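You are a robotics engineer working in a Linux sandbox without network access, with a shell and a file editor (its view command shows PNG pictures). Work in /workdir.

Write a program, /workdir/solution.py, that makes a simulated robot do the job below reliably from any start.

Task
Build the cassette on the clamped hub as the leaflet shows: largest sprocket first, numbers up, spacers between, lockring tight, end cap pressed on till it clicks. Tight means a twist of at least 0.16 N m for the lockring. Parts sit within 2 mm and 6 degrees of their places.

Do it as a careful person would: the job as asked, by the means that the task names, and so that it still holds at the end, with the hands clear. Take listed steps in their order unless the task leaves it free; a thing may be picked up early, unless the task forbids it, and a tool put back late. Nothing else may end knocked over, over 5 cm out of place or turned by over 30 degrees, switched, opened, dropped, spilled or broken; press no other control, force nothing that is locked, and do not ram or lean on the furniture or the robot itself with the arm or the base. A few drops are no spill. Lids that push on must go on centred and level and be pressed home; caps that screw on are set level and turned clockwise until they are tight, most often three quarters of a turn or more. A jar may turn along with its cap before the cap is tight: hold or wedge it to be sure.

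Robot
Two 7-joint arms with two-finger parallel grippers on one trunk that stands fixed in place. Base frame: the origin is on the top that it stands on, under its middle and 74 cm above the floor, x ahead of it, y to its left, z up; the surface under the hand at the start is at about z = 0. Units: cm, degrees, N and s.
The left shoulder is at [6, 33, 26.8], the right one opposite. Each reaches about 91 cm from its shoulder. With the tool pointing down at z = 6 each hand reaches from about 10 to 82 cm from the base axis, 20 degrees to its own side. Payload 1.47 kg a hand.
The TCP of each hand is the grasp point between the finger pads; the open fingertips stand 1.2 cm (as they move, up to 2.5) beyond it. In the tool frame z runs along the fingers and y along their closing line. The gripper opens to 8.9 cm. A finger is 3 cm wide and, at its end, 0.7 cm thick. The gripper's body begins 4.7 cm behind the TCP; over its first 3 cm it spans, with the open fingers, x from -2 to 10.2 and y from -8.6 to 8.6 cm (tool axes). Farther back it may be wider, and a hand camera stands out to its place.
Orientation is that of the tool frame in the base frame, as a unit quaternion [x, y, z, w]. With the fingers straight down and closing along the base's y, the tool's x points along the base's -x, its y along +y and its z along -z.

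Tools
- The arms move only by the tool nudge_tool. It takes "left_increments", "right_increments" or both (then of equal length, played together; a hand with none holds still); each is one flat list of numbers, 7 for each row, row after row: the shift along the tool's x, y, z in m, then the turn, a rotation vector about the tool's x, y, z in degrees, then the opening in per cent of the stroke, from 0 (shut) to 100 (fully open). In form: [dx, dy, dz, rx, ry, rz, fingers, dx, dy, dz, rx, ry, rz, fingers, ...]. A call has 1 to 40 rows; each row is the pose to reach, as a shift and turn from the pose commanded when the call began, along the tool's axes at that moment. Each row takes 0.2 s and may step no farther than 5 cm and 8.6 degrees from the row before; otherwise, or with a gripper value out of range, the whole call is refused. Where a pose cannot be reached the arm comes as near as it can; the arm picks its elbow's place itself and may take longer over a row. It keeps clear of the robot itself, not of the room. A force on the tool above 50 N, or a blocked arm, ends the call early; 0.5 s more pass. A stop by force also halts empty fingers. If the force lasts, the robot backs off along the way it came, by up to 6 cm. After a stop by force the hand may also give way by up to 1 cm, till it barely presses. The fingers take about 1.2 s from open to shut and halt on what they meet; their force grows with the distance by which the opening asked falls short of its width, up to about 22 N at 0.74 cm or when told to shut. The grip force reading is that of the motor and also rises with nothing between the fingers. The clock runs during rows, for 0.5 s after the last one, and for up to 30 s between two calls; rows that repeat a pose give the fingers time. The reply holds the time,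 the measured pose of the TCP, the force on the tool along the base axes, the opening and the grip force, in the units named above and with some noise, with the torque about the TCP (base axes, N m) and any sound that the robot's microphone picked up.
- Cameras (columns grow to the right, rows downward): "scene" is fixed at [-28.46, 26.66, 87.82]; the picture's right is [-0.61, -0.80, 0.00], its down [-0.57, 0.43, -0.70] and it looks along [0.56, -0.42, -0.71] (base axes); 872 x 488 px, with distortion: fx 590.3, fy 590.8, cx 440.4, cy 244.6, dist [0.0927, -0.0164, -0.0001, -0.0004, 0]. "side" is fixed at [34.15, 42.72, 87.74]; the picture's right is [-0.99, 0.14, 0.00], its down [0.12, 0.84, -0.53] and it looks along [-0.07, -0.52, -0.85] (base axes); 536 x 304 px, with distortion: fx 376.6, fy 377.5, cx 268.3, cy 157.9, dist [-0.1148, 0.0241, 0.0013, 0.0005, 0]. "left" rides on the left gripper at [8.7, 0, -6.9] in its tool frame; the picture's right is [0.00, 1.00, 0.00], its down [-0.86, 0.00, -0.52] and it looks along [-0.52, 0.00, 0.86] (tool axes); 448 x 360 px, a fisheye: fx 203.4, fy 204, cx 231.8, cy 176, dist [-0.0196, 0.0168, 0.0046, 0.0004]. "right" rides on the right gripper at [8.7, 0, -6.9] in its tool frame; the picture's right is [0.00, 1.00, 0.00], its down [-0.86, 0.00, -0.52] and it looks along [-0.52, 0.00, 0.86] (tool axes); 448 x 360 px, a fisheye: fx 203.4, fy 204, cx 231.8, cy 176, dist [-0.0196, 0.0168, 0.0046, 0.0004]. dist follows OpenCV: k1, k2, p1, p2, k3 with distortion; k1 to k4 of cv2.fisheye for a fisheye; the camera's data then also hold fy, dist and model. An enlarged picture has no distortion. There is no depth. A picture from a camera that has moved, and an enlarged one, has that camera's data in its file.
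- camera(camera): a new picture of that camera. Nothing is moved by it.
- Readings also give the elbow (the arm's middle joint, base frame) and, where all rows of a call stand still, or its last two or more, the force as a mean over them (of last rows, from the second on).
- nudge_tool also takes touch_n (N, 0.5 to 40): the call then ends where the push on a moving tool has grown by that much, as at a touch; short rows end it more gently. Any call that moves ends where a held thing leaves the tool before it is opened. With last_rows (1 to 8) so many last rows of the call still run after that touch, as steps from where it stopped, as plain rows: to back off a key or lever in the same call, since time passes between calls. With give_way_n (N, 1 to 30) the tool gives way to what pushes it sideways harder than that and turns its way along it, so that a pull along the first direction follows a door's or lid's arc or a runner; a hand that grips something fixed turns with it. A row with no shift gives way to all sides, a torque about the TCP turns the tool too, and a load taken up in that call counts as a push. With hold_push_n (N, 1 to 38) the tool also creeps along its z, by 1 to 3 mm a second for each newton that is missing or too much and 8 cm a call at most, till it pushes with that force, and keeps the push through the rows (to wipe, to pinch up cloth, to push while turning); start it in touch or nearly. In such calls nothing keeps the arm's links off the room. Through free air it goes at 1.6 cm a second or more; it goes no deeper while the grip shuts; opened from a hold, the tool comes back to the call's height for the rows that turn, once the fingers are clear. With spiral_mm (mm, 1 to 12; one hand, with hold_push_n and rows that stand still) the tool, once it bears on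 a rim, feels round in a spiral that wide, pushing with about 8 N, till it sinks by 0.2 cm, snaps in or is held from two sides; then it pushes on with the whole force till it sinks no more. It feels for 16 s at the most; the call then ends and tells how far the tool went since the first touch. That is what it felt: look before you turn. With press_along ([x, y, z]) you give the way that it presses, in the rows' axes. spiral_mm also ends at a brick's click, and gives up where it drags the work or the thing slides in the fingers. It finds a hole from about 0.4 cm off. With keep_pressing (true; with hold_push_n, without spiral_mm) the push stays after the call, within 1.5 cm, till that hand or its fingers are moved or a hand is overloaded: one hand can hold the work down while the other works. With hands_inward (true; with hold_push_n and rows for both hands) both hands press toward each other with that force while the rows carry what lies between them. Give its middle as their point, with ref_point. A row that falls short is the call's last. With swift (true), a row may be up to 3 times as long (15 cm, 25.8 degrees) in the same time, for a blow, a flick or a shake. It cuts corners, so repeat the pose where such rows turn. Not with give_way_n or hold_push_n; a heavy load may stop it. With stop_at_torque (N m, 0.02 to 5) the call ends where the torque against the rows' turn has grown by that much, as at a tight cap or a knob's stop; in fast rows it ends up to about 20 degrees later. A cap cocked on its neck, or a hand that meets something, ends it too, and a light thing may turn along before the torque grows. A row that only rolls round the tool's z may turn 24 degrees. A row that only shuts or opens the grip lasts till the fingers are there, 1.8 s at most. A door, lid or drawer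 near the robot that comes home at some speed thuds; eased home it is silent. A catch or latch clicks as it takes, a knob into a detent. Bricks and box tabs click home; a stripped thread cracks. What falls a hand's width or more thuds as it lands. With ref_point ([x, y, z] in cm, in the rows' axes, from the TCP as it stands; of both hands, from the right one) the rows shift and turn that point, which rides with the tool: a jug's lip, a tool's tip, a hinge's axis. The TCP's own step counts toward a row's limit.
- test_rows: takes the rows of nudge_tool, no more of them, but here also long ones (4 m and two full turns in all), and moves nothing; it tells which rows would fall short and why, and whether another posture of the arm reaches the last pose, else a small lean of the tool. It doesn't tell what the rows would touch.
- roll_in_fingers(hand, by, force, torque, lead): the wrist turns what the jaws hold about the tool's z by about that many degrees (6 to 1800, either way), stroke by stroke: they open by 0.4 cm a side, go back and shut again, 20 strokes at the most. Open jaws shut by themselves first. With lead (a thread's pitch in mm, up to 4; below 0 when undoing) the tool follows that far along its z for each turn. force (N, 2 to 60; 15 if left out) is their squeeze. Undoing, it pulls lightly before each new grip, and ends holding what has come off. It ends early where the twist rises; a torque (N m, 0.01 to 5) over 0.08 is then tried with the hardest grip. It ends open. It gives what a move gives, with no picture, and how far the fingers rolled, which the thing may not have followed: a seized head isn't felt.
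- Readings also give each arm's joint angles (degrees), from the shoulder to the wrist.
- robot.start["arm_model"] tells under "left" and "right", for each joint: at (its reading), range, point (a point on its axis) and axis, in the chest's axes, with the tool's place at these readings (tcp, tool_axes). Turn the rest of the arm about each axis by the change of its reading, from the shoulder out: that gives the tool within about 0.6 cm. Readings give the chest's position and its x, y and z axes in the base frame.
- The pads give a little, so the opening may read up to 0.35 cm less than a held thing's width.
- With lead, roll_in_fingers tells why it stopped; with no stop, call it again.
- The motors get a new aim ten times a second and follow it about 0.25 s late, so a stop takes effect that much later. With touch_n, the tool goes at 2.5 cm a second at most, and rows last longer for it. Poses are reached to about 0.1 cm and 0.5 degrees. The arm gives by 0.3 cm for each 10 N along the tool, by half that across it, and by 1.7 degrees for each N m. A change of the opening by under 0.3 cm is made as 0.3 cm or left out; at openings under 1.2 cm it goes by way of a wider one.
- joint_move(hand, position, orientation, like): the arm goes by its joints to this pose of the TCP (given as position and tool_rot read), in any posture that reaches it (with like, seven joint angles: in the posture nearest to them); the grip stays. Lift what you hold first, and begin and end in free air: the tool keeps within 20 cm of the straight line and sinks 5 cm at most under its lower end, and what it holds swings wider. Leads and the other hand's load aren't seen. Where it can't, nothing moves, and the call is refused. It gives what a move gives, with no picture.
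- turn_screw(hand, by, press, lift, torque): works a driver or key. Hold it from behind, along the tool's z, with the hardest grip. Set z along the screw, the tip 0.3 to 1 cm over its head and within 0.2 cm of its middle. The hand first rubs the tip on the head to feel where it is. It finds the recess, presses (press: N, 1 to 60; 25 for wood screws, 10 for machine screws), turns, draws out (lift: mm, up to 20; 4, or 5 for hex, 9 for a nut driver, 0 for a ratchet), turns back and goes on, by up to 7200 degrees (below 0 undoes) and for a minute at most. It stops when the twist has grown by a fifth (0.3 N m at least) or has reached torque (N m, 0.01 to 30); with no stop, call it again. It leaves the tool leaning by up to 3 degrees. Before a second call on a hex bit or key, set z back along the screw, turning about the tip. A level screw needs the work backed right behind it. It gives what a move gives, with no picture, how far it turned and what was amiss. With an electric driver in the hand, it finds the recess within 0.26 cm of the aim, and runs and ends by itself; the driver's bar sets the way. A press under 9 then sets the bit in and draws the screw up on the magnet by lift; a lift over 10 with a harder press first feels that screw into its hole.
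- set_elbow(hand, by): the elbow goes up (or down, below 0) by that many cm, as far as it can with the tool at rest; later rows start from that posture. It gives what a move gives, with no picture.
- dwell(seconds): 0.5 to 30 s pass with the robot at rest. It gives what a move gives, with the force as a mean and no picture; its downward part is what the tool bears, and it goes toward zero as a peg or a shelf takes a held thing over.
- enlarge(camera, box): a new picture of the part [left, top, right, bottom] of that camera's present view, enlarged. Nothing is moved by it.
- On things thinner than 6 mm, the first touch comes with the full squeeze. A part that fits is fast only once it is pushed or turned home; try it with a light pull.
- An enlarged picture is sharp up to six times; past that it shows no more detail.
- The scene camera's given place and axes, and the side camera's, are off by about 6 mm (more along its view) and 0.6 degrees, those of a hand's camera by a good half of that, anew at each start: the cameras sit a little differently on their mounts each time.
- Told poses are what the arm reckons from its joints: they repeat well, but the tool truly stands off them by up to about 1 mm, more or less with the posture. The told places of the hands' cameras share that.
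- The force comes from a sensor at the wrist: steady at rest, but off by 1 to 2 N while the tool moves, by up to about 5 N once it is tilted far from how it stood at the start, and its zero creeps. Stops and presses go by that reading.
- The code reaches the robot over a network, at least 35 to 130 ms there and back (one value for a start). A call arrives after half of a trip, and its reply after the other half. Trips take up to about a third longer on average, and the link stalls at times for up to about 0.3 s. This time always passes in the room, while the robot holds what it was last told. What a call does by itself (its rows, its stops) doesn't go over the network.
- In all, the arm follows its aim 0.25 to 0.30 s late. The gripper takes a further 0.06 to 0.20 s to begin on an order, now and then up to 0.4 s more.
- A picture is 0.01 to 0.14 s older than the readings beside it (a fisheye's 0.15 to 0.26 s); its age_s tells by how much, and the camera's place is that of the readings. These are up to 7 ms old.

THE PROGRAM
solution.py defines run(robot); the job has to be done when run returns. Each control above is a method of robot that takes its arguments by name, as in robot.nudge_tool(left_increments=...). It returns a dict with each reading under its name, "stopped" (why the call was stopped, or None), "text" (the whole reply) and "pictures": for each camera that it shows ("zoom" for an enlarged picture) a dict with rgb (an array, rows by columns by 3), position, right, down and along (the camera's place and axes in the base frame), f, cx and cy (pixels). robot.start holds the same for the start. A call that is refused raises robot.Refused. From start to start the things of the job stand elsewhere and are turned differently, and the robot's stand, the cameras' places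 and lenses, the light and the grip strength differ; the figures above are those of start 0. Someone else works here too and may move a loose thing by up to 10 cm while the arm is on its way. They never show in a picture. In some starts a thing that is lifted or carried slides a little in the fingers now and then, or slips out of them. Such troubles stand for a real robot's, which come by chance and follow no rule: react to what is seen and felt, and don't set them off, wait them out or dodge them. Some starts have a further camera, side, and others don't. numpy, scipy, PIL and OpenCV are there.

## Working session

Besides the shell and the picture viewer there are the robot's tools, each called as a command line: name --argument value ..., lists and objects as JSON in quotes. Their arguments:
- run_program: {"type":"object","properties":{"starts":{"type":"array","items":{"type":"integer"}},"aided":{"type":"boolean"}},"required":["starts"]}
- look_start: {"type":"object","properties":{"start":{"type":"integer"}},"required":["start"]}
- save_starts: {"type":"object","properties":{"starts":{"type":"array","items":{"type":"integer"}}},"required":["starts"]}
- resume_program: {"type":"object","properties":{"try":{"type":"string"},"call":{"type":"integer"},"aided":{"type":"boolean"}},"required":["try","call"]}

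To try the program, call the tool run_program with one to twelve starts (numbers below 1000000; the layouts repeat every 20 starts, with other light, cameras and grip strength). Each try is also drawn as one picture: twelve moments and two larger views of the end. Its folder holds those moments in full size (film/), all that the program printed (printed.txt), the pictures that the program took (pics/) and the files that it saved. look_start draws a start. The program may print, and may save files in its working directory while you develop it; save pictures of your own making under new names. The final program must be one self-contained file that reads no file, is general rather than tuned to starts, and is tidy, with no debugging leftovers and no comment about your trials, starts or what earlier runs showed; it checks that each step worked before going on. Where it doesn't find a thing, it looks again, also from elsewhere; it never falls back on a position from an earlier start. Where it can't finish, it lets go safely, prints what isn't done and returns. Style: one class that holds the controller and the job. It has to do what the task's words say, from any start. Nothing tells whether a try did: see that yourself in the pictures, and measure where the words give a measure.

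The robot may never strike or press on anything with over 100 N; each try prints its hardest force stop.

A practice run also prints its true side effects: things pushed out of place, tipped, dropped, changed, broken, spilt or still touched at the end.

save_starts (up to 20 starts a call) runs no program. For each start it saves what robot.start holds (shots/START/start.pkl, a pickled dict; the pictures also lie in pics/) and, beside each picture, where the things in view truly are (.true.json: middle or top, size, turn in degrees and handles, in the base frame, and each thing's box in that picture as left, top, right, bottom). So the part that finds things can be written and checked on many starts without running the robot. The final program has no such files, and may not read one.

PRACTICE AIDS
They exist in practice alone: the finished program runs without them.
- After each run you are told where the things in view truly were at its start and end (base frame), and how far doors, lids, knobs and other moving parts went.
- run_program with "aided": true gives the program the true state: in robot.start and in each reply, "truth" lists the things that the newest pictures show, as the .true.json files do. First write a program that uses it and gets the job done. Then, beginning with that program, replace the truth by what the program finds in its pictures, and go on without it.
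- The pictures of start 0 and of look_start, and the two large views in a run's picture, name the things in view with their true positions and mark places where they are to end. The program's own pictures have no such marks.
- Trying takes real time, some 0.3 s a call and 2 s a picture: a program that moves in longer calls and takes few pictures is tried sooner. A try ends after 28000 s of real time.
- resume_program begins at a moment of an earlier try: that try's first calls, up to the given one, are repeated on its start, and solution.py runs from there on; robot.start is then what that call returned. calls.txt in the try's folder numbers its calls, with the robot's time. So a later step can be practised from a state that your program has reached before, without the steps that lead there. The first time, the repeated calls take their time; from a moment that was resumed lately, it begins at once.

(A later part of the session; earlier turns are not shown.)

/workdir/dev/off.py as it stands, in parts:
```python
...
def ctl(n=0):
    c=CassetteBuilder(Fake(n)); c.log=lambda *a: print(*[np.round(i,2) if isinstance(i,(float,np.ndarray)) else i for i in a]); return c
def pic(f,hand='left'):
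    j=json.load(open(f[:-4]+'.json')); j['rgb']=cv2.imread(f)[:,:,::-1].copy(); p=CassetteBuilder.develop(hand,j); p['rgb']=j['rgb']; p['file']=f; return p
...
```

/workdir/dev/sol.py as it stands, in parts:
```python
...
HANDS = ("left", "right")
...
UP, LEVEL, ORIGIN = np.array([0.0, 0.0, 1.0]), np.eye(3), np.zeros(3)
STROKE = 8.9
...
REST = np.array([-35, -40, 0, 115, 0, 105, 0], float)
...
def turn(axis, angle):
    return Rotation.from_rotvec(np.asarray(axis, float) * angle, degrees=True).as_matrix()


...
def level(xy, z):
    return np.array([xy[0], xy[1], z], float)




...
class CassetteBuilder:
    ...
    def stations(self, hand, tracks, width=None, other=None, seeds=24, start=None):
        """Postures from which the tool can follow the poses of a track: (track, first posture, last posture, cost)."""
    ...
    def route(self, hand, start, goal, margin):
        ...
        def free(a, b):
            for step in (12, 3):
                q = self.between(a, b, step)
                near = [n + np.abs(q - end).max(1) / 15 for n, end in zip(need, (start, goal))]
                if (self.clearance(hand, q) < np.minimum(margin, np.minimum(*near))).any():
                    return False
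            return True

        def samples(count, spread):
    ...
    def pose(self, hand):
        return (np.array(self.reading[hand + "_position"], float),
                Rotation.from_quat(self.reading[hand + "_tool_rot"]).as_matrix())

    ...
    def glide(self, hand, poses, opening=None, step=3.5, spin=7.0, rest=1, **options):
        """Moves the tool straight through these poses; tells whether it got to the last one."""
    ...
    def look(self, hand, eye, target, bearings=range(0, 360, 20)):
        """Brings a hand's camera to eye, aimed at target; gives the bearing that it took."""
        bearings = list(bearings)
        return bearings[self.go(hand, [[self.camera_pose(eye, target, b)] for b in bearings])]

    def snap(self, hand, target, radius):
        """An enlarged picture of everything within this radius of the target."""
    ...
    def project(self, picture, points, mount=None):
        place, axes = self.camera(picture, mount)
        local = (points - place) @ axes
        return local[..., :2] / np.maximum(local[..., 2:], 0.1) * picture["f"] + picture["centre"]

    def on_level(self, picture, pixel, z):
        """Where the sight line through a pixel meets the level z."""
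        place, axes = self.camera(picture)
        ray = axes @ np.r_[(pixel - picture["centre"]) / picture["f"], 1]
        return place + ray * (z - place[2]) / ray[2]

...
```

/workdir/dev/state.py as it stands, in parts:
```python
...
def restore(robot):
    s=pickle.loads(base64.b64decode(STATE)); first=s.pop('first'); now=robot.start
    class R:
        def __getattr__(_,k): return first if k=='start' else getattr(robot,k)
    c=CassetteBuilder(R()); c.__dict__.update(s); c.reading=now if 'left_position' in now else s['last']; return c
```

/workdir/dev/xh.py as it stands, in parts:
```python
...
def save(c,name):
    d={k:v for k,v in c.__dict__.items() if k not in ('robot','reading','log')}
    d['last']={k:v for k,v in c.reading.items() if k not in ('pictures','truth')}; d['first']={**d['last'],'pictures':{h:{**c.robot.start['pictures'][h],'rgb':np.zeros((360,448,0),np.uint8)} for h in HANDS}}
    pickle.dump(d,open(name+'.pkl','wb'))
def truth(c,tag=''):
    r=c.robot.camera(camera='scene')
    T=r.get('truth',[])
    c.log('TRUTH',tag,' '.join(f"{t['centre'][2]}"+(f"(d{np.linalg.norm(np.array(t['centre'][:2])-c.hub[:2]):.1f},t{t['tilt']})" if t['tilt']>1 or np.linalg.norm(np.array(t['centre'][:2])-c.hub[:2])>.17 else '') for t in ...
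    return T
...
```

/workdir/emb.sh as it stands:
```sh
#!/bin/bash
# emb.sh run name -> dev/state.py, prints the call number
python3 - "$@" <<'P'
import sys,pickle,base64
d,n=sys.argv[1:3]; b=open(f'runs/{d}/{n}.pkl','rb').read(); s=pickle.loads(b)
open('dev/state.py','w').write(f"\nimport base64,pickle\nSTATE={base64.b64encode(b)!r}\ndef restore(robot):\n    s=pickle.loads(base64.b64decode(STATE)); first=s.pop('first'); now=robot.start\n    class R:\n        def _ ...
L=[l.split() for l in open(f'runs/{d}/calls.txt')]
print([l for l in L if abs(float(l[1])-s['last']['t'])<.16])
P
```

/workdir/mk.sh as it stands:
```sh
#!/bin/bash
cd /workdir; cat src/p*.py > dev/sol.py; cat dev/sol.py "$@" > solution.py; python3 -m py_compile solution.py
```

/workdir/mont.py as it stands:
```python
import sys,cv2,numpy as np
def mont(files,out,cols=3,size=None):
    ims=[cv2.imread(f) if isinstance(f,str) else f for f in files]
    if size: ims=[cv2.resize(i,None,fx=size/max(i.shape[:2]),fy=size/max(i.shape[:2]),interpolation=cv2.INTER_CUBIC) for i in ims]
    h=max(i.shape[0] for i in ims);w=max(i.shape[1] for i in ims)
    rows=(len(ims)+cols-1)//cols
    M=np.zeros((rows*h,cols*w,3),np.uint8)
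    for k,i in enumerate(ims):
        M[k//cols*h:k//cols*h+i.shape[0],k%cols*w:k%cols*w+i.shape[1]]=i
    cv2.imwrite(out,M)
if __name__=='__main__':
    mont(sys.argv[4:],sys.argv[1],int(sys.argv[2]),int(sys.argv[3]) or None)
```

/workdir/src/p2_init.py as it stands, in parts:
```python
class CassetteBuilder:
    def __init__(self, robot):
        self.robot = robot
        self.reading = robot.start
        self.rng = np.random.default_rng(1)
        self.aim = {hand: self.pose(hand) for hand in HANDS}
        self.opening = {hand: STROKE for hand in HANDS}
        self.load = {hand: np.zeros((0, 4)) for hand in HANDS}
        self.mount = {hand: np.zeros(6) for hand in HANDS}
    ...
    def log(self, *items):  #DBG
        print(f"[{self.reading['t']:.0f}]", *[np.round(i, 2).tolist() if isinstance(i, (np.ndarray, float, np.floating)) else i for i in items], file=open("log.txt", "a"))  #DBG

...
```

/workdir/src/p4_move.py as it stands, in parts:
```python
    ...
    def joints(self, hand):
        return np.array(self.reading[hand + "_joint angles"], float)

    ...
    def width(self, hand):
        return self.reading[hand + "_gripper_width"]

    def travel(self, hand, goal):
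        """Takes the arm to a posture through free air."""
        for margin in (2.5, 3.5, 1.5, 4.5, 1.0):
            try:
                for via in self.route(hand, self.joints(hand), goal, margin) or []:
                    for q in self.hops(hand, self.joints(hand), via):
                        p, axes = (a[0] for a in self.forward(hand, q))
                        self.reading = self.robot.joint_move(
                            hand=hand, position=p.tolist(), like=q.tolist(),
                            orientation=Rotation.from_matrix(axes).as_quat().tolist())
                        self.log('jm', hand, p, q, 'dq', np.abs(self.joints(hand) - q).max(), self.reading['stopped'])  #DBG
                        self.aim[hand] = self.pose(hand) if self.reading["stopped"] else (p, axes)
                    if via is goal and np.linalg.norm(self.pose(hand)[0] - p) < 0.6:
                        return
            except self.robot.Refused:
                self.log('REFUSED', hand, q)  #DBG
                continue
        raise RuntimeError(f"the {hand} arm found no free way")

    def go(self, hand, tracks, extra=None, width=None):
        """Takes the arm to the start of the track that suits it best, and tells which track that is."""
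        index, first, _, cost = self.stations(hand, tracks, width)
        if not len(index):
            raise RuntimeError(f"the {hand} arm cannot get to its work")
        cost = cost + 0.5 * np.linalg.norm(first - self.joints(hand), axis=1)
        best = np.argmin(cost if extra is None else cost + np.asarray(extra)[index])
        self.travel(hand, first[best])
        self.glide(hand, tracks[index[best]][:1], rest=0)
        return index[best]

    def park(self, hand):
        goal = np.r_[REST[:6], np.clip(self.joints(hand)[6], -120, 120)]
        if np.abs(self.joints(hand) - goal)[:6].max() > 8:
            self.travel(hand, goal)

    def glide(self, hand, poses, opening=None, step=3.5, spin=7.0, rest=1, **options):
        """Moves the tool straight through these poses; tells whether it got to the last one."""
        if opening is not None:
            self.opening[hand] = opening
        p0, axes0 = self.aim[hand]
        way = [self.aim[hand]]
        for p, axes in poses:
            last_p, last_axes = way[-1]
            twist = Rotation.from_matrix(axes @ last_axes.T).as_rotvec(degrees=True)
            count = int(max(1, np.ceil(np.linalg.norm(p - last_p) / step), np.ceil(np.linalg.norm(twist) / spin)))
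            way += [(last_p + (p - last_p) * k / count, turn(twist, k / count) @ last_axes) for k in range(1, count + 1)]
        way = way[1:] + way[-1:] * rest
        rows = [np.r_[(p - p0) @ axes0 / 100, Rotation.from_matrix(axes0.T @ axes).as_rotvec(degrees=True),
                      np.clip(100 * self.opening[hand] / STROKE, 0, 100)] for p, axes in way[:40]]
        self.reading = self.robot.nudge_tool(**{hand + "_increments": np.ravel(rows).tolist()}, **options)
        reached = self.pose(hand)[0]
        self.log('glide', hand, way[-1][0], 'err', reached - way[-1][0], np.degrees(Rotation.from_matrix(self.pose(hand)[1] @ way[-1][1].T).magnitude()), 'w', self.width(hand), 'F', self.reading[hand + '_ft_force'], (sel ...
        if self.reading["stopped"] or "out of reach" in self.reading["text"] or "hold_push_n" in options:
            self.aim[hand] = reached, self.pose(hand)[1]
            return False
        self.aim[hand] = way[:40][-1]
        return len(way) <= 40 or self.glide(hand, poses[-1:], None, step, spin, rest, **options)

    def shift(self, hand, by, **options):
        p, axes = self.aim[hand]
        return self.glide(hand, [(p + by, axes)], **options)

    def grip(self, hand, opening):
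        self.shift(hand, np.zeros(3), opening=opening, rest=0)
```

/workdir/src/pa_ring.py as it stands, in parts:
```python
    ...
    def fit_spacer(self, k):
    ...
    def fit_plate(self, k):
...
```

View /workdir/runs/019_start4/film.png

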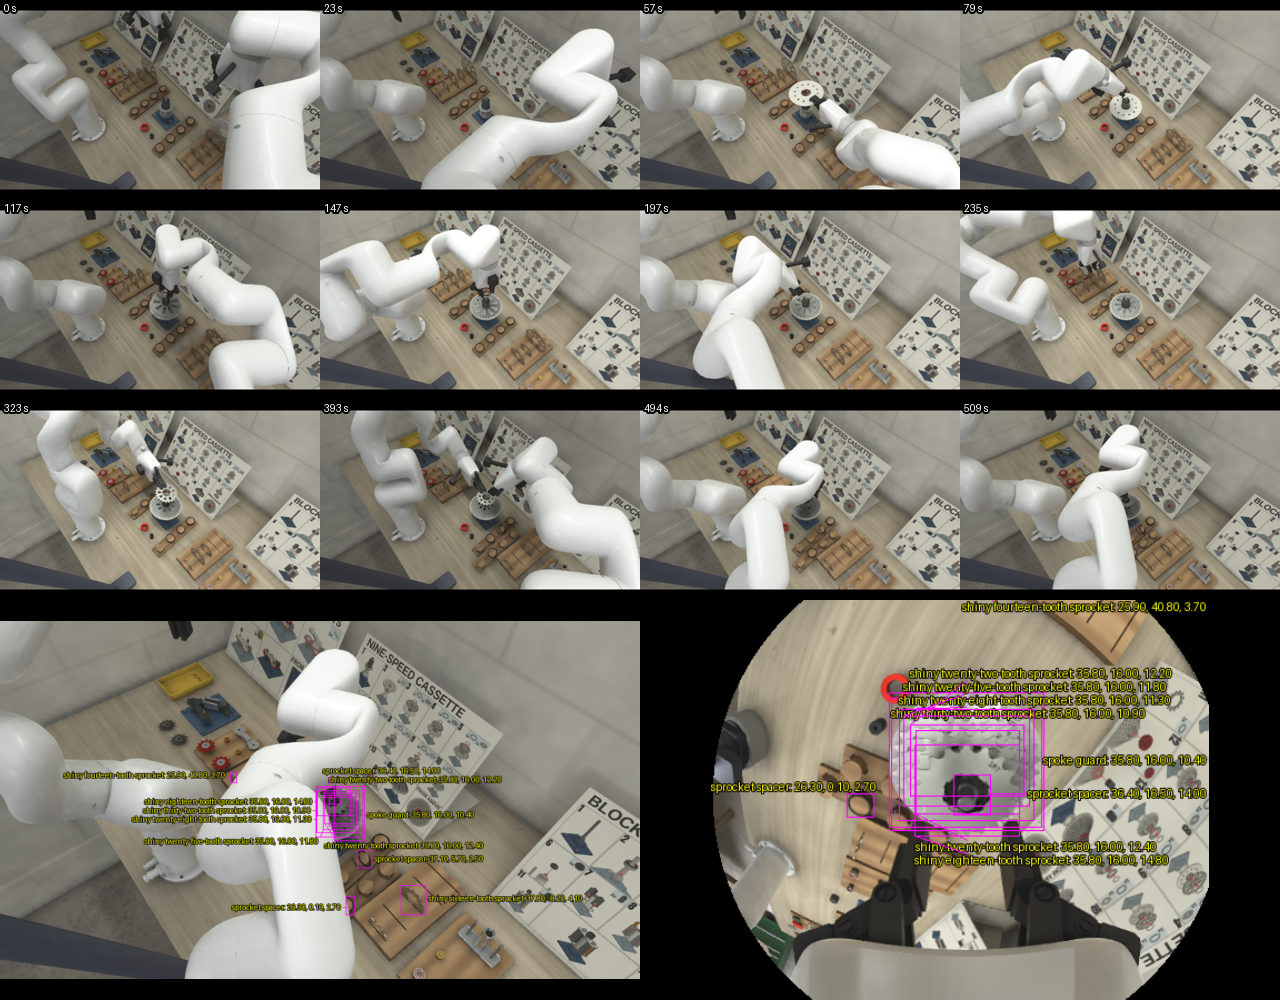

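```bash
cd /workdir; cd runs/019_start4/pics; python3 ../../../mont.py ../../../v/a.png 4 448 114_zoom.png 228_zoom.png 275_zoom.png 328_zoom.png $(ls *_zoom.png | awk -F_ '$1>228 && $1<250' | head -4); cd ..; sed -n 236,250p log.txt | cut -c1-200; sed -n 196,210p log.txt | cut -c1-200
```

```text
[346] glide left [37.26, 24.17, 19.66] err [-0.02, -0.03, 0.01] 0.16 w 5.79 F [-0.6, 2.0, -1.6]  []
[348] jm left [40.62, 29.39, 17.29] [-39.0, -21.47, 30.92, 145.67, 37.51, 62.07, -5.43] dq 2.7 None
[350] jm left [38.52, 28.27, 12.0] [-46.58, -29.83, 55.95, 152.64, 32.53, 50.02, 13.22] dq 2.45 None
[351] glide left [38.52, 28.27, 12.0] err [0.01, 0.01, 0.06] 0.26 w 5.79 F [0.0, -0.4, -0.5]  []
[352] glide left [38.52, 28.27, 8.0] err [-0.02, -0.01, 0.02] 0.17 w 5.79 F [-0.1, -0.2, -0.4]  []
[352] peg [39.16, 28.37, 2.87] 0.08
[355] glide left [39.16, 28.37, 4.14] err [0.05, -0.0, -0.01] 0.17 w 5.79 F [0.0, -0.3, -0.5]  []
[360] glide left [39.16, 28.37, 4.14] err [0.04, -0.0, -0.0] 0.35 w 3.87 F [-0.2, -0.3, -0.6]  []
[362] glide left [39.16, 28.37, 9.14] err [0.03, -0.03, 0.01] 0.17 w 3.87 F [-0.1, -0.1, -0.5]  []
[364] jm left [43.73, 21.73, 26.59] [-36.72, -33.65, 46.37, 133.33, 23.97, 64.49, 4.41] dq 0.82 None
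[365] jm left [35.86, 15.91, 22.0] [-27.97, -38.77, 49.24, 139.94, 30.2, 70.51, 3.17] dq 2.87 None
[366] glide left [35.86, 15.91, 22.0] err [-0.0, -0.04, 0.0] 0.11 w 3.84 F [-0.2, -0.2, -2.0]  []
[368] glide left [35.86, 15.91, 19.5] err [0.17, -0.04, 0.62] 0.16 w 3.84 F [-1.4, 0.2, 0.7] stopped in row 2 (left hand): the held thing left the tool; the comman []
[368] ring [-0.47, -0.22, 1.45] [-2.82, 3.89] 0.1
[368] stack [0.06, -0.0, 0.05] 0.32
[291] glide left [23.7, 5.09, 4.03] err [0.01, -0.07, 0.01] 0.16 w 5.76 F [-0.2, -0.4, -0.5]  []
[293] glide left [23.7, 5.09, 4.03] err [0.02, -0.06, 0.02] 0.16 w 4.13 F [0.0, -0.2, -0.3]  []
[295] glide left [23.7, 5.09, 9.03] err [0.01, 0.03, 0.06] 0.16 w 4.13 F [-0.2, -0.3, -0.6]  []
[297] jm left [33.52, 6.36, 24.68] [-0.49, -37.63, 40.84, 143.27, 26.64, 54.6, -53.06] dq 0.19 None
[298] jm left [35.86, 15.91, 22.0] [-13.36, -31.06, 38.09, 140.87, 20.4, 65.9, -48.11] dq 2.76 None
[299] glide left [35.86, 15.91, 22.0] err [-0.0, -0.0, -0.06] 0.3 w 4.13 F [-0.3, -0.4, -0.4]  []
[301] glide left [35.86, 15.91, 19.5] err [0.02, 0.06, 0.03] 0.3 w 4.13 F [-0.2, -0.3, -0.7]  []
[301] ring [-0.01, -0.02, 1.38] [-0.22, -0.44] 0.9
[301] stack [0.03, -0.08, 0.05] 0.5
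[302] glide left [35.88, 15.82, 16.58] err [-0.01, 0.01, 0.01] 0.28 w 4.13 F [-0.1, -0.4, -0.5]  []
[304] glide left [35.88, 15.82, 13.93] err [0.03, -0.04, 1.4] 0.3 w 4.13 F [-0.2, -0.7, 0.1] stopped in row 7 (left hand): the force on the tool changed by as much []
[304] spacer tips 1.1 [-0.2, -0.7, 0.1]
[306] glide left [35.91, 15.78, 15.33] err [0.0, 0.0, -0.01] 0.52 w 4.99 F [-0.2, -0.3, -0.2]  []
[307] glide left [35.91, 15.78, 22.0] err [-0.03, 0.05, 0.01] 0.25 w 4.99 F [-0.4, -0.4, -0.5]  []
[307] TRUTH  10.4 10.9 11.1 11.3 11.5 11.8 14.1(d0.1,t22)
```

View /workdir/v/a.png

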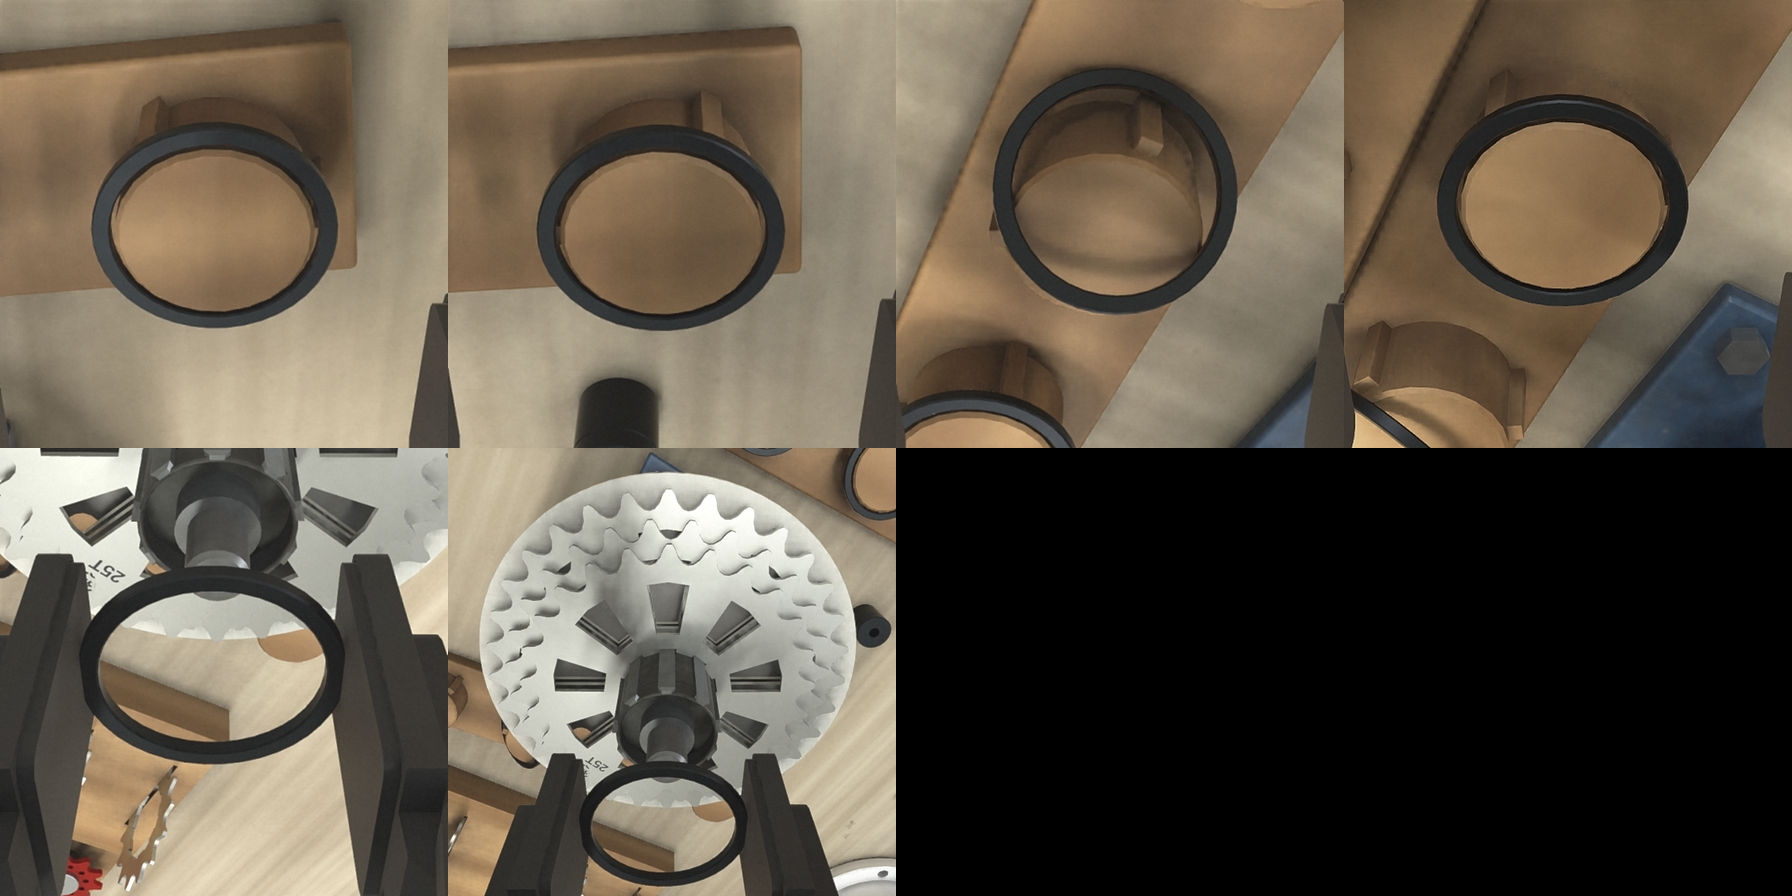

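```bash
cd /workdir; cat > dev/t8.py <<'E'
from off import *
c=ctl(4); ims=[]
run,X=sys.argv[1],np.array(eval(sys.argv[2]),float)
for f in sorted(glob.glob(f'runs/{run}/pics/*.png')):
    if not ('zoom' in f or 'scene' in f): continue
    if int(os.path.basename(f)[:3])>int(sys.argv[3]): break
    p=pic(f); u=c.project(p,X); h,w=p['rgb'].shape[:2]
    if (X-p['place'])@p['axes'][:,2]>0 and 0<u[0]<w and 0<u[1]<h:
        r=p['f']*4.5/np.linalg.norm(X-p['place'])
        M=np.array([[110/r,0,110-u[0]*110/r],[0,110/r,110-u[1]*110/r]])
        im=cv2.warpAffine(p['rgb'][:,:,::-1],M,(220,220),flags=cv2.INTER_CUBIC); cv2.putText(im,os.path.basename(f)[:6],(2,14),0,.5,(0,255,255)); ims.append(im)
mont(ims[-24:],'v/a.png',8)
E
python3 dev/t8.py 019_start4 "(38.5,28.3,2.8)" 280; sed -n 80,96p runs/019_start4/log.txt | cut -c1-220
```

```text
[123] press 1 0.02
[124] glide right [35.73, 16.07, 22.0] err [-0.07, -0.04, 0.02] 0.11 w 3.87 F [-0.1, 0.6, 0.0]  []
[125] glide left [25.55, 46.69, 44.29] err [-0.03, -0.01, -0.01] 0.21 w 0.8 F [-0.1, -0.3, 0.0]  []
[128] jm right [48.07, -24.79, 34.96] [-7.5, -5.85, 24.5, 102.9, -11.1, 88.15, 73.1] dq 2.0 None
[130] jm right [25.55, -46.69, 44.29] [-35.0, -40.0, 0.0, 115.0, 0.0, 105.0, 73.1] dq 0.2 None
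[131] glide left [25.55, 46.69, 44.29] err [-0.03, 0.0, -0.04] 0.21 w 5.82 F [-0.1, -0.2, -0.3]  []
[135] jm left [44.88, 28.93, 12.0] [-74.12, -26.87, 78.75, 140.48, 34.89, 50.8, 69.53] dq 1.59 None
[136] glide left [44.88, 28.93, 12.0] err [-0.07, -0.03, -0.05] 0.14 w 5.82 F [0.1, -0.3, 0.1]  []
[137] glide left [44.88, 28.93, 8.0] err [-0.03, -0.05, 0.03] 0.14 w 5.82 F [0.1, -0.3, 0.1]  []
[137] peg [44.96, 28.85, 2.73] 0.9
[140] glide left [44.96, 28.85, 4.01] err [-0.04, -0.06, 0.16] 0.14 w 5.79 F [0.4, 0.0, 0.9] stopped in row 3 (left hand): the force on the tool changed by as much []
[141] glide left [44.92, 28.79, 4.17] err [-0.02, -0.01, -0.01] 0.11 w 4.13 F [-0.2, -0.2, 0.4]  []
[143] glide left [44.92, 28.79, 9.17] err [-0.05, 0.04, -0.01] 0.11 w 4.13 F [-0.1, -0.3, 0.2]  []
[145] jm left [36.38, 24.24, 23.08] [-48.53, -52.18, 56.11, 138.06, 29.75, 80.56, 77.38] dq 1.68 None
[146] jm left [35.86, 15.91, 22.0] [-40.77, -50.14, 56.58, 138.54, 40.84, 78.44, 73.56] dq 1.07 None
[147] glide left [35.86, 15.91, 22.0] err [-0.03, -0.04, 0.03] 0.14 w 4.13 F [-0.1, -0.2, 0.0]  []
[148] glide left [35.86, 15.91, 19.5] err [-0.01, -0.01, -0.04] 0.21 w 4.13 F [0.0, -0.3, 0.0]  []
```

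View /workdir/v/a.png

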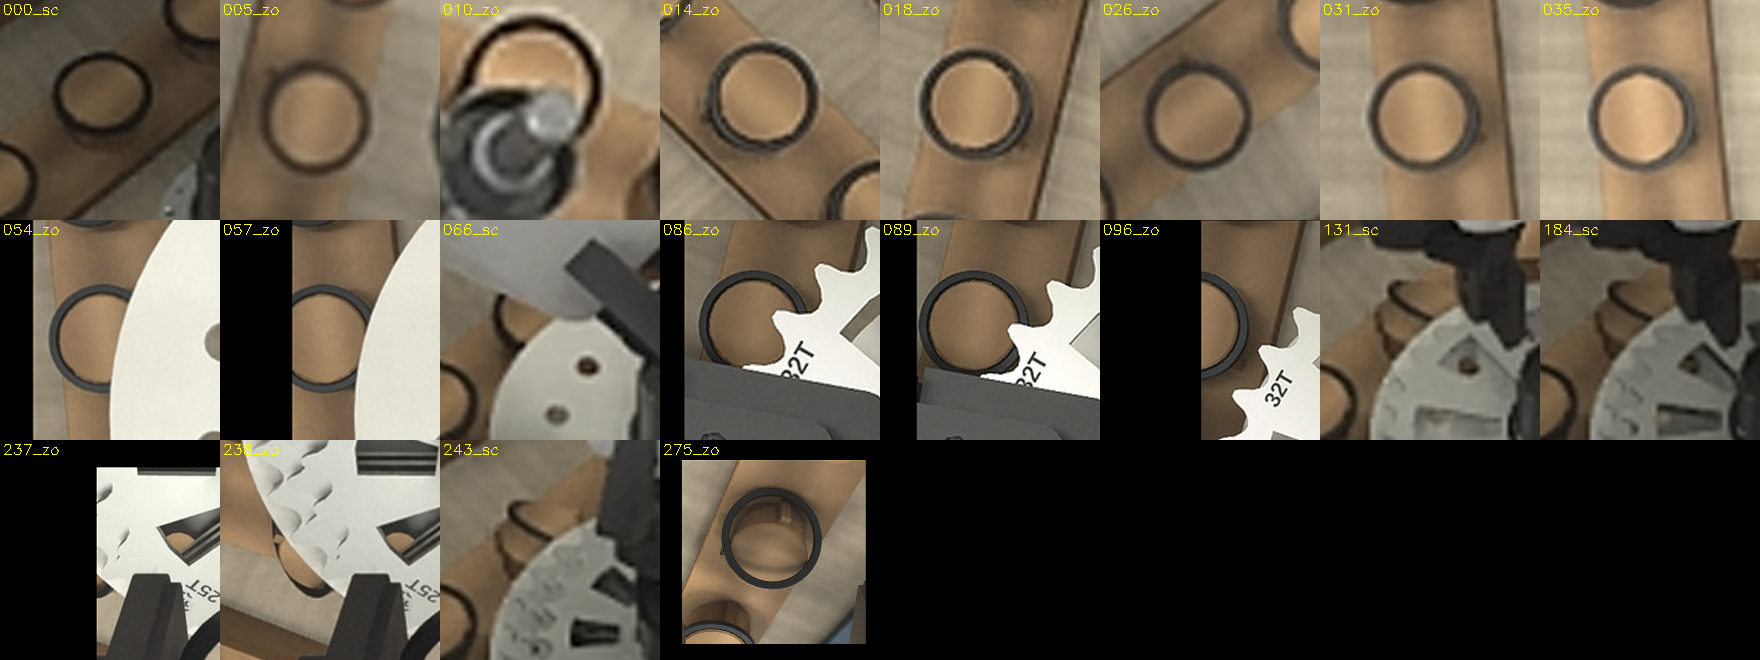

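```bash
cd /workdir; sed -n 110,118p runs/019_start4/calls.txt; ./emb.sh 019_start4 plate1; cat > dev/x6.py <<'E'
def run(robot):
    c=restore(robot); c.aim={h:c.pose(h) for h in HANDS}; c.opening['left']=5.8
    top=np.array([44.96,28.85,2.73]); axes=c.aim['left'][1]; nb=np.array([38.5,28.3,2.8])
    c.snap('left',(top+nb)/2,7)
    for z in (5.9,5.0,4.6,4.3,4.0):
        c.glide('left',[(level(top,z),axes)],touch_n=4,rest=2)
        c.snap('left',nb+[1.5,0,0],4)
    r=robot.test_rows(left_increments=[0,0,0.01,0,0,0,60]); print(r.keys(), r['text'])
    r=robot.test_rows(left_increments=[0,0,-0.1,0,0,0,60,0.9,0,-0.1,0,0,0,60]); print(r['text'])
E
./mk.sh dev/true.py dev/xh.py dev/state.py dev/x6.py
```

```text
110 161.8 s nudge_tool
111 162.9 s nudge_tool
112 166.6 s nudge_tool
113 168.1 s nudge_tool
114 170.2 s nudge_tool
115 172.7 s joint_move
116 174.1 s joint_move
117 174.9 s nudge_tool
118 175.8 s nudge_tool
[['86', '125.0', 's', 'nudge_tool']]
```

resume_program --try "019_start4" --call 113

```text
start 4: the program ran to its end; ended at 182 s after 13 calls; force stops 0; side effects: spoke guard is still touched; picture: runs/020_start4/film.png
truly, at the start (base frame, cm): spoke guard middle [47.5, -8.3, 7.7], turned -91.0 degrees; shiny thirty-two-tooth sprocket middle [45.1, 41.0, 7.3], turned -90.0 degrees; sprocket spacer middle [25.8, 27.0, 2.7], turned -84.0 degrees; shiny twenty-eight-tooth sprocket middle [42.6, -8.2, 6.5], turned -91.0 degrees; sprocket spacer middle [23.6, 5.1, 2.7], turned -86.0 degrees; shiny twenty-five-tooth sprocket middle [35.5, 41.0, 5.9], turned -90.0 degrees; sprocket spacer middle [32.2, 27.7, 2.7], turned -84.0 degrees; shiny twenty-two-tooth sprocket middle [40.2, 41.0, 5.3], turned -90.0 degrees; sprocket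 spacer middle [30.0, 5.6, 2.7], turned -86.0 degrees; shiny twenty-tooth sprocket middle [33.0, -8.1, 4.9], turned -91.0 degrees; sprocket spacer middle [38.5, 28.3, 2.7], turned -84.0 degrees; shiny eighteen-tooth sprocket middle [30.6, 41.0, 4.5], turned -90.0 degrees; sprocket spacer middle [36.4, 6.0, 2.7], turned -86.0 degrees; shiny sixteen-tooth sprocket middle [37.7, -8.2, 4.1], turned -91.0 degrees; sprocket spacer middle [44.9, 29.0, 2.7], turned -84.0 degrees; shiny fourteen-tooth sprocket middle [25.8, 41.0, 3.7], turned -90.0 degrees
truly, at the end (base frame, cm): spoke guard middle [35.8, 16.0, 10.4], turned -168.0 degrees; shiny thirty-two-tooth sprocket middle [35.8, 16.0, 10.9], turned -9.0 degrees; sprocket spacer middle [25.8, 27.0, 2.7], turned -84.0 degrees; shiny twenty-eight-tooth sprocket middle [42.5, -8.2, 6.5], turned -91.0 degrees; sprocket spacer middle [23.6, 5.1, 2.7], turned -86.0 degrees; shiny twenty-five-tooth sprocket middle [35.5, 41.0, 5.9], turned -90.0 degrees; sprocket spacer middle [32.1, 27.7, 2.7], turned -84.0 degrees; shiny twenty-two-tooth sprocket middle [40.3, 41.0, 5.3], turned -90.0 degrees; sprocket spacer middle [30.0, 5.6, 2.7], turned -86.0 degrees; shiny twenty-tooth sprocket middle [33.0, -8.1, 4.9], turned -91.0 degrees; sprocket spacer middle [39.3, 28.5, 2.5], turned -80.0 degrees; shiny eighteen-tooth sprocket middle [30.6, 41.0, 4.5], turned -90.0 degrees; sprocket spacer middle [36.4, 6.0, 2.7], turned -86.0 degrees; shiny sixteen-tooth sprocket middle [37.8, -8.3, 4.1], turned -91.0 degrees; sprocket spacer middle [35.8, 16.0, 11.1], turned -91.0 degrees; shiny fourteen-tooth sprocket middle [25.8, 41.0, 3.7], turned -90.0 degrees
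dict_keys(['stopped', 'text', 'every row is in reach', 'pictures']) every row is in reach
left hand would fall short: row 2 (row 2: the arm is stretched; short by 7.7 cm and 0.0 degrees; no clear posture reaches the last pose from here; it does with the tool turned by [21.0, -22.0, 0.0] degrees about the base axes)
```

```bash
cd /workdir; awk '$2>130 && $2<146' runs/019_start4/calls.txt
```

```text
89 131.3 s nudge_tool
90 134.9 s joint_move
91 135.8 s nudge_tool
92 137.1 s nudge_tool
93 137.3 s enlarge
94 139.9 s nudge_tool
95 141.4 s nudge_tool
96 143.3 s nudge_tool
97 145.3 s joint_move
```

resume_program --try "019_start4" --call 92

```text
start 4: the program ran to its end; ended at 146 s after 13 calls; force stops 0; side effects: none; picture: runs/021_start4/film.png
truly, at the start (base frame, cm): spoke guard middle [47.5, -8.3, 7.7], turned -91.0 degrees; shiny thirty-two-tooth sprocket middle [45.1, 41.0, 7.3], turned -90.0 degrees; sprocket spacer middle [25.8, 27.0, 2.7], turned -84.0 degrees; shiny twenty-eight-tooth sprocket middle [42.6, -8.2, 6.5], turned -91.0 degrees; sprocket spacer middle [23.6, 5.1, 2.7], turned -86.0 degrees; shiny twenty-five-tooth sprocket middle [35.5, 41.0, 5.9], turned -90.0 degrees; sprocket spacer middle [32.2, 27.7, 2.7], turned -84.0 degrees; shiny twenty-two-tooth sprocket middle [40.2, 41.0, 5.3], turned -90.0 degrees; sprocket spacer middle [30.0, 5.6, 2.7], turned -86.0 degrees; shiny twenty-tooth sprocket middle [33.0, -8.1, 4.9], turned -91.0 degrees; sprocket spacer middle [38.5, 28.3, 2.7], turned -84.0 degrees; shiny eighteen-tooth sprocket middle [30.6, 41.0, 4.5], turned -90.0 degrees; sprocket spacer middle [36.4, 6.0, 2.7], turned -86.0 degrees; shiny sixteen-tooth sprocket middle [37.7, -8.2, 4.1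], turned -91.0 degrees; sprocket spacer middle [44.9, 29.0, 2.7], turned -84.0 degrees; shiny fourteen-tooth sprocket middle [25.8, 41.0, 3.7], turned -90.0 degrees
truly, at the end (base frame, cm): spoke guard middle [35.8, 16.0, 10.4], turned -170.0 degrees; shiny thirty-two-tooth sprocket middle [35.8, 16.0, 10.9], turned -10.0 degrees; sprocket spacer middle [25.8, 27.0, 2.7], turned -84.0 degrees; shiny twenty-eight-tooth sprocket middle [42.6, -8.2, 6.5], turned -91.0 degrees; sprocket spacer middle [23.6, 5.1, 2.7], turned -86.0 degrees; shiny twenty-five-tooth sprocket middle [35.5, 41.0, 5.9], turned -90.0 degrees; sprocket spacer middle [32.2, 27.7, 2.7], turned -84.0 degrees; shiny twenty-two-tooth sprocket middle [40.3, 41.0, 5.3], turned -90.0 degrees; sprocket spacer middle [30.0, 5.6, 2.7], turned -86.0 degrees; shiny twenty-tooth sprocket middle [33.0, -8.1, 4.9], turned -91.0 degrees; sprocket spacer middle [38.5, 28.3, 2.7], turned -84.0 degrees; shiny eighteen-tooth sprocket middle [30.6, 41.0, 4.5], turned -90.0 degrees; sprocket spacer middle [36.4, 6.0, 2.7], turned -86.0 degrees; shiny sixteen-tooth sprocket middle [37.7, -8.2, 4.1], turned -91.0 degrees; sprocket spacer middle [44.9, 29.0, 2.7], turned -84.0 degrees; shiny fourteen-tooth sprocket middle [25.8, 41.0, 3.7], turned -90.0 degrees
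dict_keys(['stopped', 'text', 'every row is in reach', 'pictures']) every row is in reach
left hand would fall short: row 2 (row 2: the arm is stretched; short by 26.1 cm and 0.0 degrees; no clear posture reaches the last pose from here)
```

```bash
cd /workdir; cat runs/021_start4/log.txt | cut -c1-200; python3 mont.py v/a.png 3 560 runs/021_start4/pics/*zoom.png
```

```text
[139] glide left [44.96, 28.85, 5.9] err [-0.03, 0.03, -0.04] 0.16 w 5.82 F [-0.2, -0.3, 0.2]  []
[141] glide left [44.96, 28.85, 5.0] err [0.0, 0.04, -0.05] 0.0 w 5.82 F [-0.1, -0.3, 0.1]  []
[142] glide left [44.96, 28.85, 4.6] err [-0.01, 0.02, -0.03] 0.16 w 5.82 F [0.0, -0.3, 0.4]  []
[144] glide left [44.96, 28.85, 4.3] err [-0.02, -0.03, -0.04] 0.0 w 5.82 F [-0.2, -0.2, 0.3]  []
[145] glide left [44.96, 28.85, 4.0] err [-0.02, -0.02, -0.04] 0.16 w 5.82 F [0.1, -0.3, 0.0]  []
```

View /workdir/v/a.png

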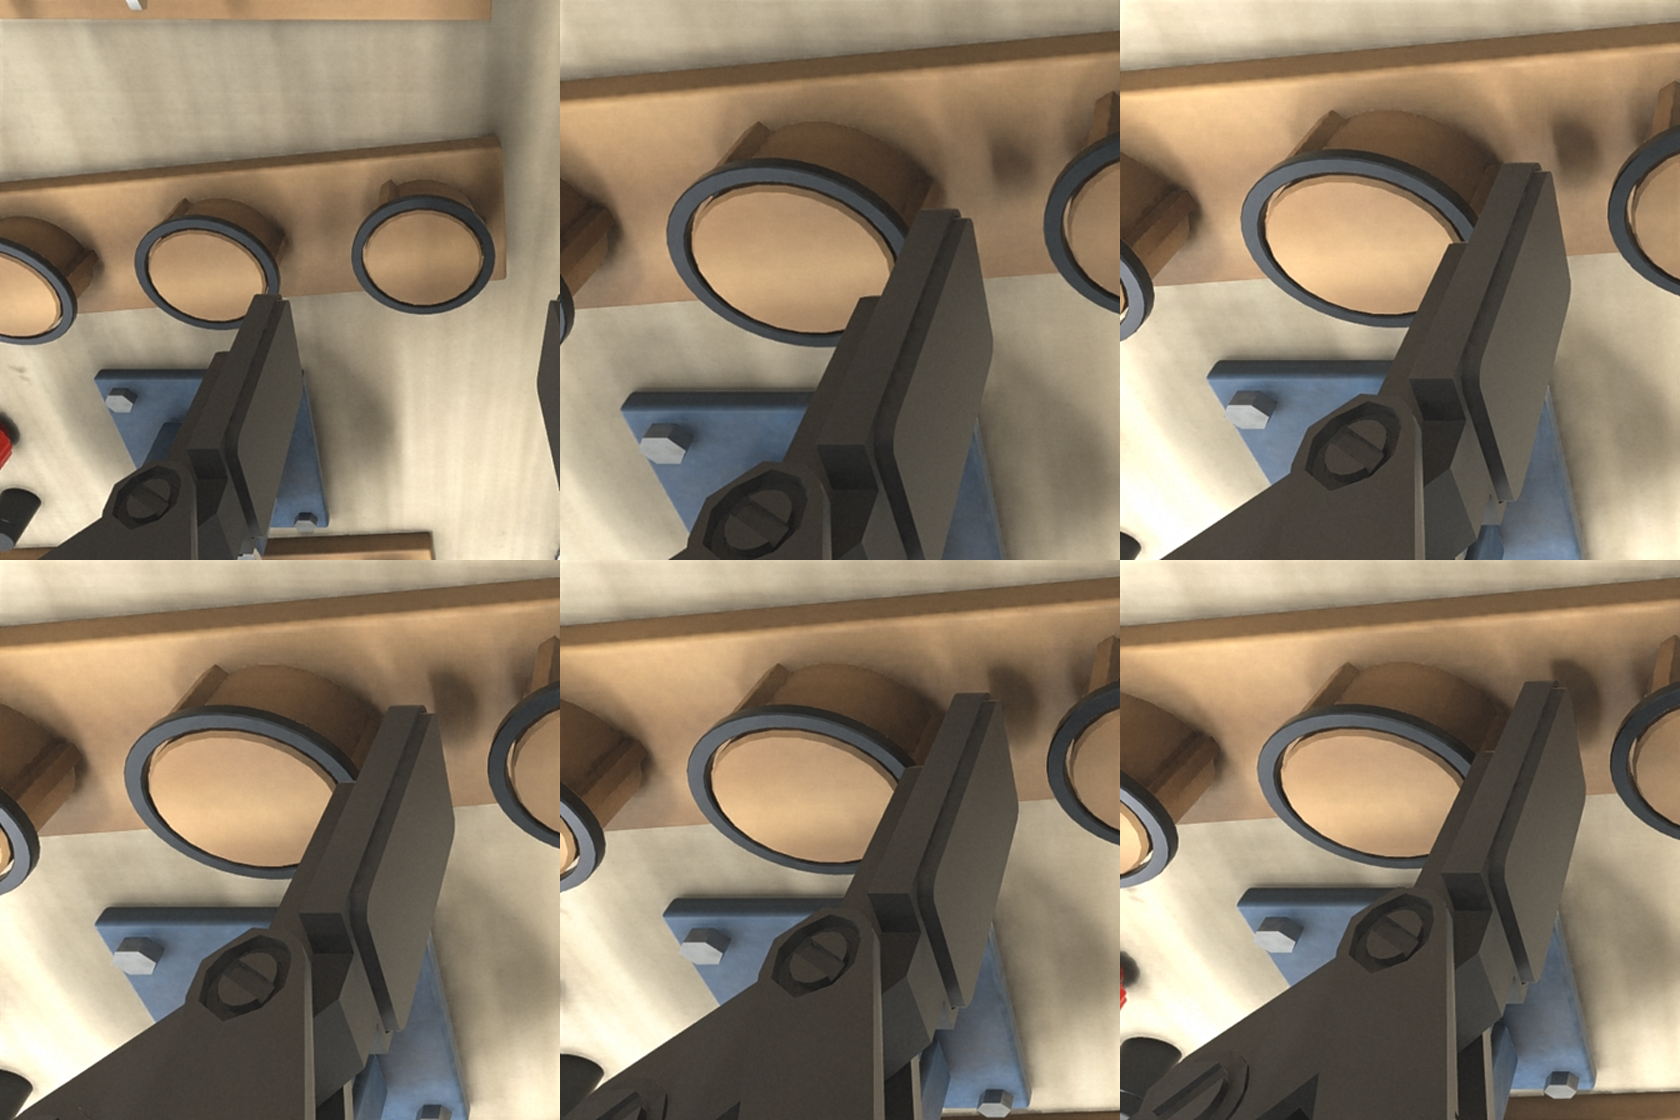

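```bash
cd /workdir; python3 - <<'E'
import re
s=open('src/p4_move.py').read()
a=s.index('    def go(self'); b=s.index('    def shift(self')
new='''    def go(self, hand, tracks, extra=None, width=None):
        """Takes the arm to the start of the track that suits it best, and tells which track that is."""
        for seeds in (24, 100):
            index, first, _, cost = self.stations(hand, tracks, width, seeds=seeds)
            cost += 0.5 * np.linalg.norm(first - self.joints(hand), axis=1)
            cost += 0 if extra is None else np.asarray(extra)[index]
            for _ in range(4):
                if not np.isfinite(cost).any():
                    break
                best = np.argmin(cost)
                track = tracks[index[best]]
                if self.travel(hand, first[best]) and self.can_follow(hand, track):
                    self.glide(hand, track[:1], rest=0)
                    return index[best]
                self.log('station fails', hand, first[best])  #DBG
                cost[np.abs(first - first[best]).max(1) < 30] = np.inf
        raise Trouble(f"the {hand} arm cannot get to its work")

    def park(self, hand):
        goal = np.r_[REST[:6], np.clip(self.joints(hand)[6], -120, 120)]
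        if np.abs(self.joints(hand) - goal)[:6].max() > 8 and not self.travel(hand, goal):
            raise Trouble(f"the {hand} arm finds no free way back")

    def rows(self, hand, poses):
        p0, axes0 = self.aim[hand]
        rows = [np.r_[(p - p0) @ axes0 / 100, Rotation.from_matrix(axes0.T @ axes).as_rotvec(degrees=True),
                      np.clip(100 * self.opening[hand] / STROKE, 0, 100)] for p, axes in poses]
        return {hand + "_increments": np.ravel(rows).tolist()}

    def can_follow(self, hand, poses):
        return len(poses) < 2 or "short" not in self.robot.test_rows(**self.rows(hand, poses))["text"]

    def glide(self, hand, poses, opening=None, step=3.5, spin=7.0, rest=1, **options):
        """Moves the tool straight through these poses; tells whether it got to the last one."""
        if opening is not None:
            self.opening[hand] = opening
        way = [self.aim[hand]]
        for p, axes in poses:
            last_p, last_axes = way[-1]
            twist = Rotation.from_matrix(axes @ last_axes.T).as_rotvec(degrees=True)
            count = int(max(1, np.ceil(np.linalg.norm(p - last_p) / step), np.ceil(np.linalg.norm(twist) / spin)))
            way += [(last_p + (p - last_p) * t, turn(twist, t) @ last_axes) for t in np.arange(1, count + 1) / count]
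        way = way[1:] + way[-1:] * rest
        for n in range(0, len(way), 40):
            self.reading = self.robot.nudge_tool(**self.rows(hand, way[n:n + 40]), **options)
            self.log('glide', hand, way[-1][0], 'err', self.pose(hand)[0] - way[-1][0], np.degrees(Rotation.from_matrix(self.pose(hand)[1] @ way[-1][1].T).magnitude()), 'w', self.width(hand), 'F', self.reading[hand + '_ft_force'], (self.reading['stopped'] or '')[:70], [l for l in self.reading['text'].split('\\n') if 'reach' in l or 'sound' in l or 'heard' in l])  #DBG
            if self.reading["stopped"] or "out of reach" in self.reading["text"] or "hold_push_n" in options:
                self.aim[hand] = self.pose(hand)
                return False
            self.aim[hand] = way[n:n + 40][-1]
        return True

'''
s=s[:a]+new+s[b:]
s=s.replace('''        """Takes the arm to a posture through free air."""''','''        """Takes the arm to a posture through free air; tells whether it got there."""''').replace('''                        return
''','''                        return True
''').replace('''        raise RuntimeError(f"the {hand} arm found no free way")''','''        return False''')
open('src/p4_move.py','w').write(s)
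s=open('src/p2_init.py').read()
s=s.replace('class CassetteBuilder:','Trouble = RuntimeError\n\n\nclass CassetteBuilder:')
open('src/p2_init.py','w').write(s)
s=open('src/pa_ring.py').read()
s=s.replace('5.8','5.2'); open('src/pa_ring.py','w').write(s)
E
./emb.sh 019_start0 plate8; cat > dev/x6.py <<'E'
def run(robot):
    c=restore(robot); c.aim={h:c.pose(h) for h in HANDS}
    c.fit_spacer(8); save(c,'spacer8'); truth(c)
    c.fit_plate(9); c.shift('left',ORIGIN); save(c,'plate9'); truth(c)
    c.park('right'); c.grip('left',8.9)
    for eye in ([14,-3,14],[17,-12,14]):
      for X in ([15.7,-3.2,0.8],[18.3,-8,1]):
        try:
            c.look('left',np.array(eye,float)+[0,0,4],np.array(X)); c.snap('left',np.array(X),3)
        except RuntimeError as e: print(e)
    c.look('left',level(c.hub,24)+[-8,0,0],level(c.hub,15)); c.snap('left',level(c.hub,15),3)
E
./mk.sh dev/true.py dev/xh.py dev/state.py dev/x6.py; python3 - <<'E'
import sys; sys.path.insert(0,'dev')
from off import *
c=ctl(0); p=pic('runs/019_start0/pics/013_zoom.png')
print(c.on_level(p,np.array([515,485])*.56,1.2),c.on_level(p,np.array([494,424])*.56,1.8))
E
```

```text
[['480', '672.5', 's', 'nudge_tool']]
[14.29 -2.98  1.2 ] [17.41 -8.28  1.8 ]
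```

```bash
cd /workdir; sed -i 's/\[15.7,-3.2,0.8\],\[18.3,-8,1\]/[14.3,-3.0,0.8],[17.4,-8.3,1]/; s/(\[14,-3,14\],\[17,-12,14\])/([14,-3,12],[13,-12,6])/' dev/x6.py; ./mk.sh dev/true.py dev/xh.py dev/state.py dev/x6.py
```

```text
(no output)
```

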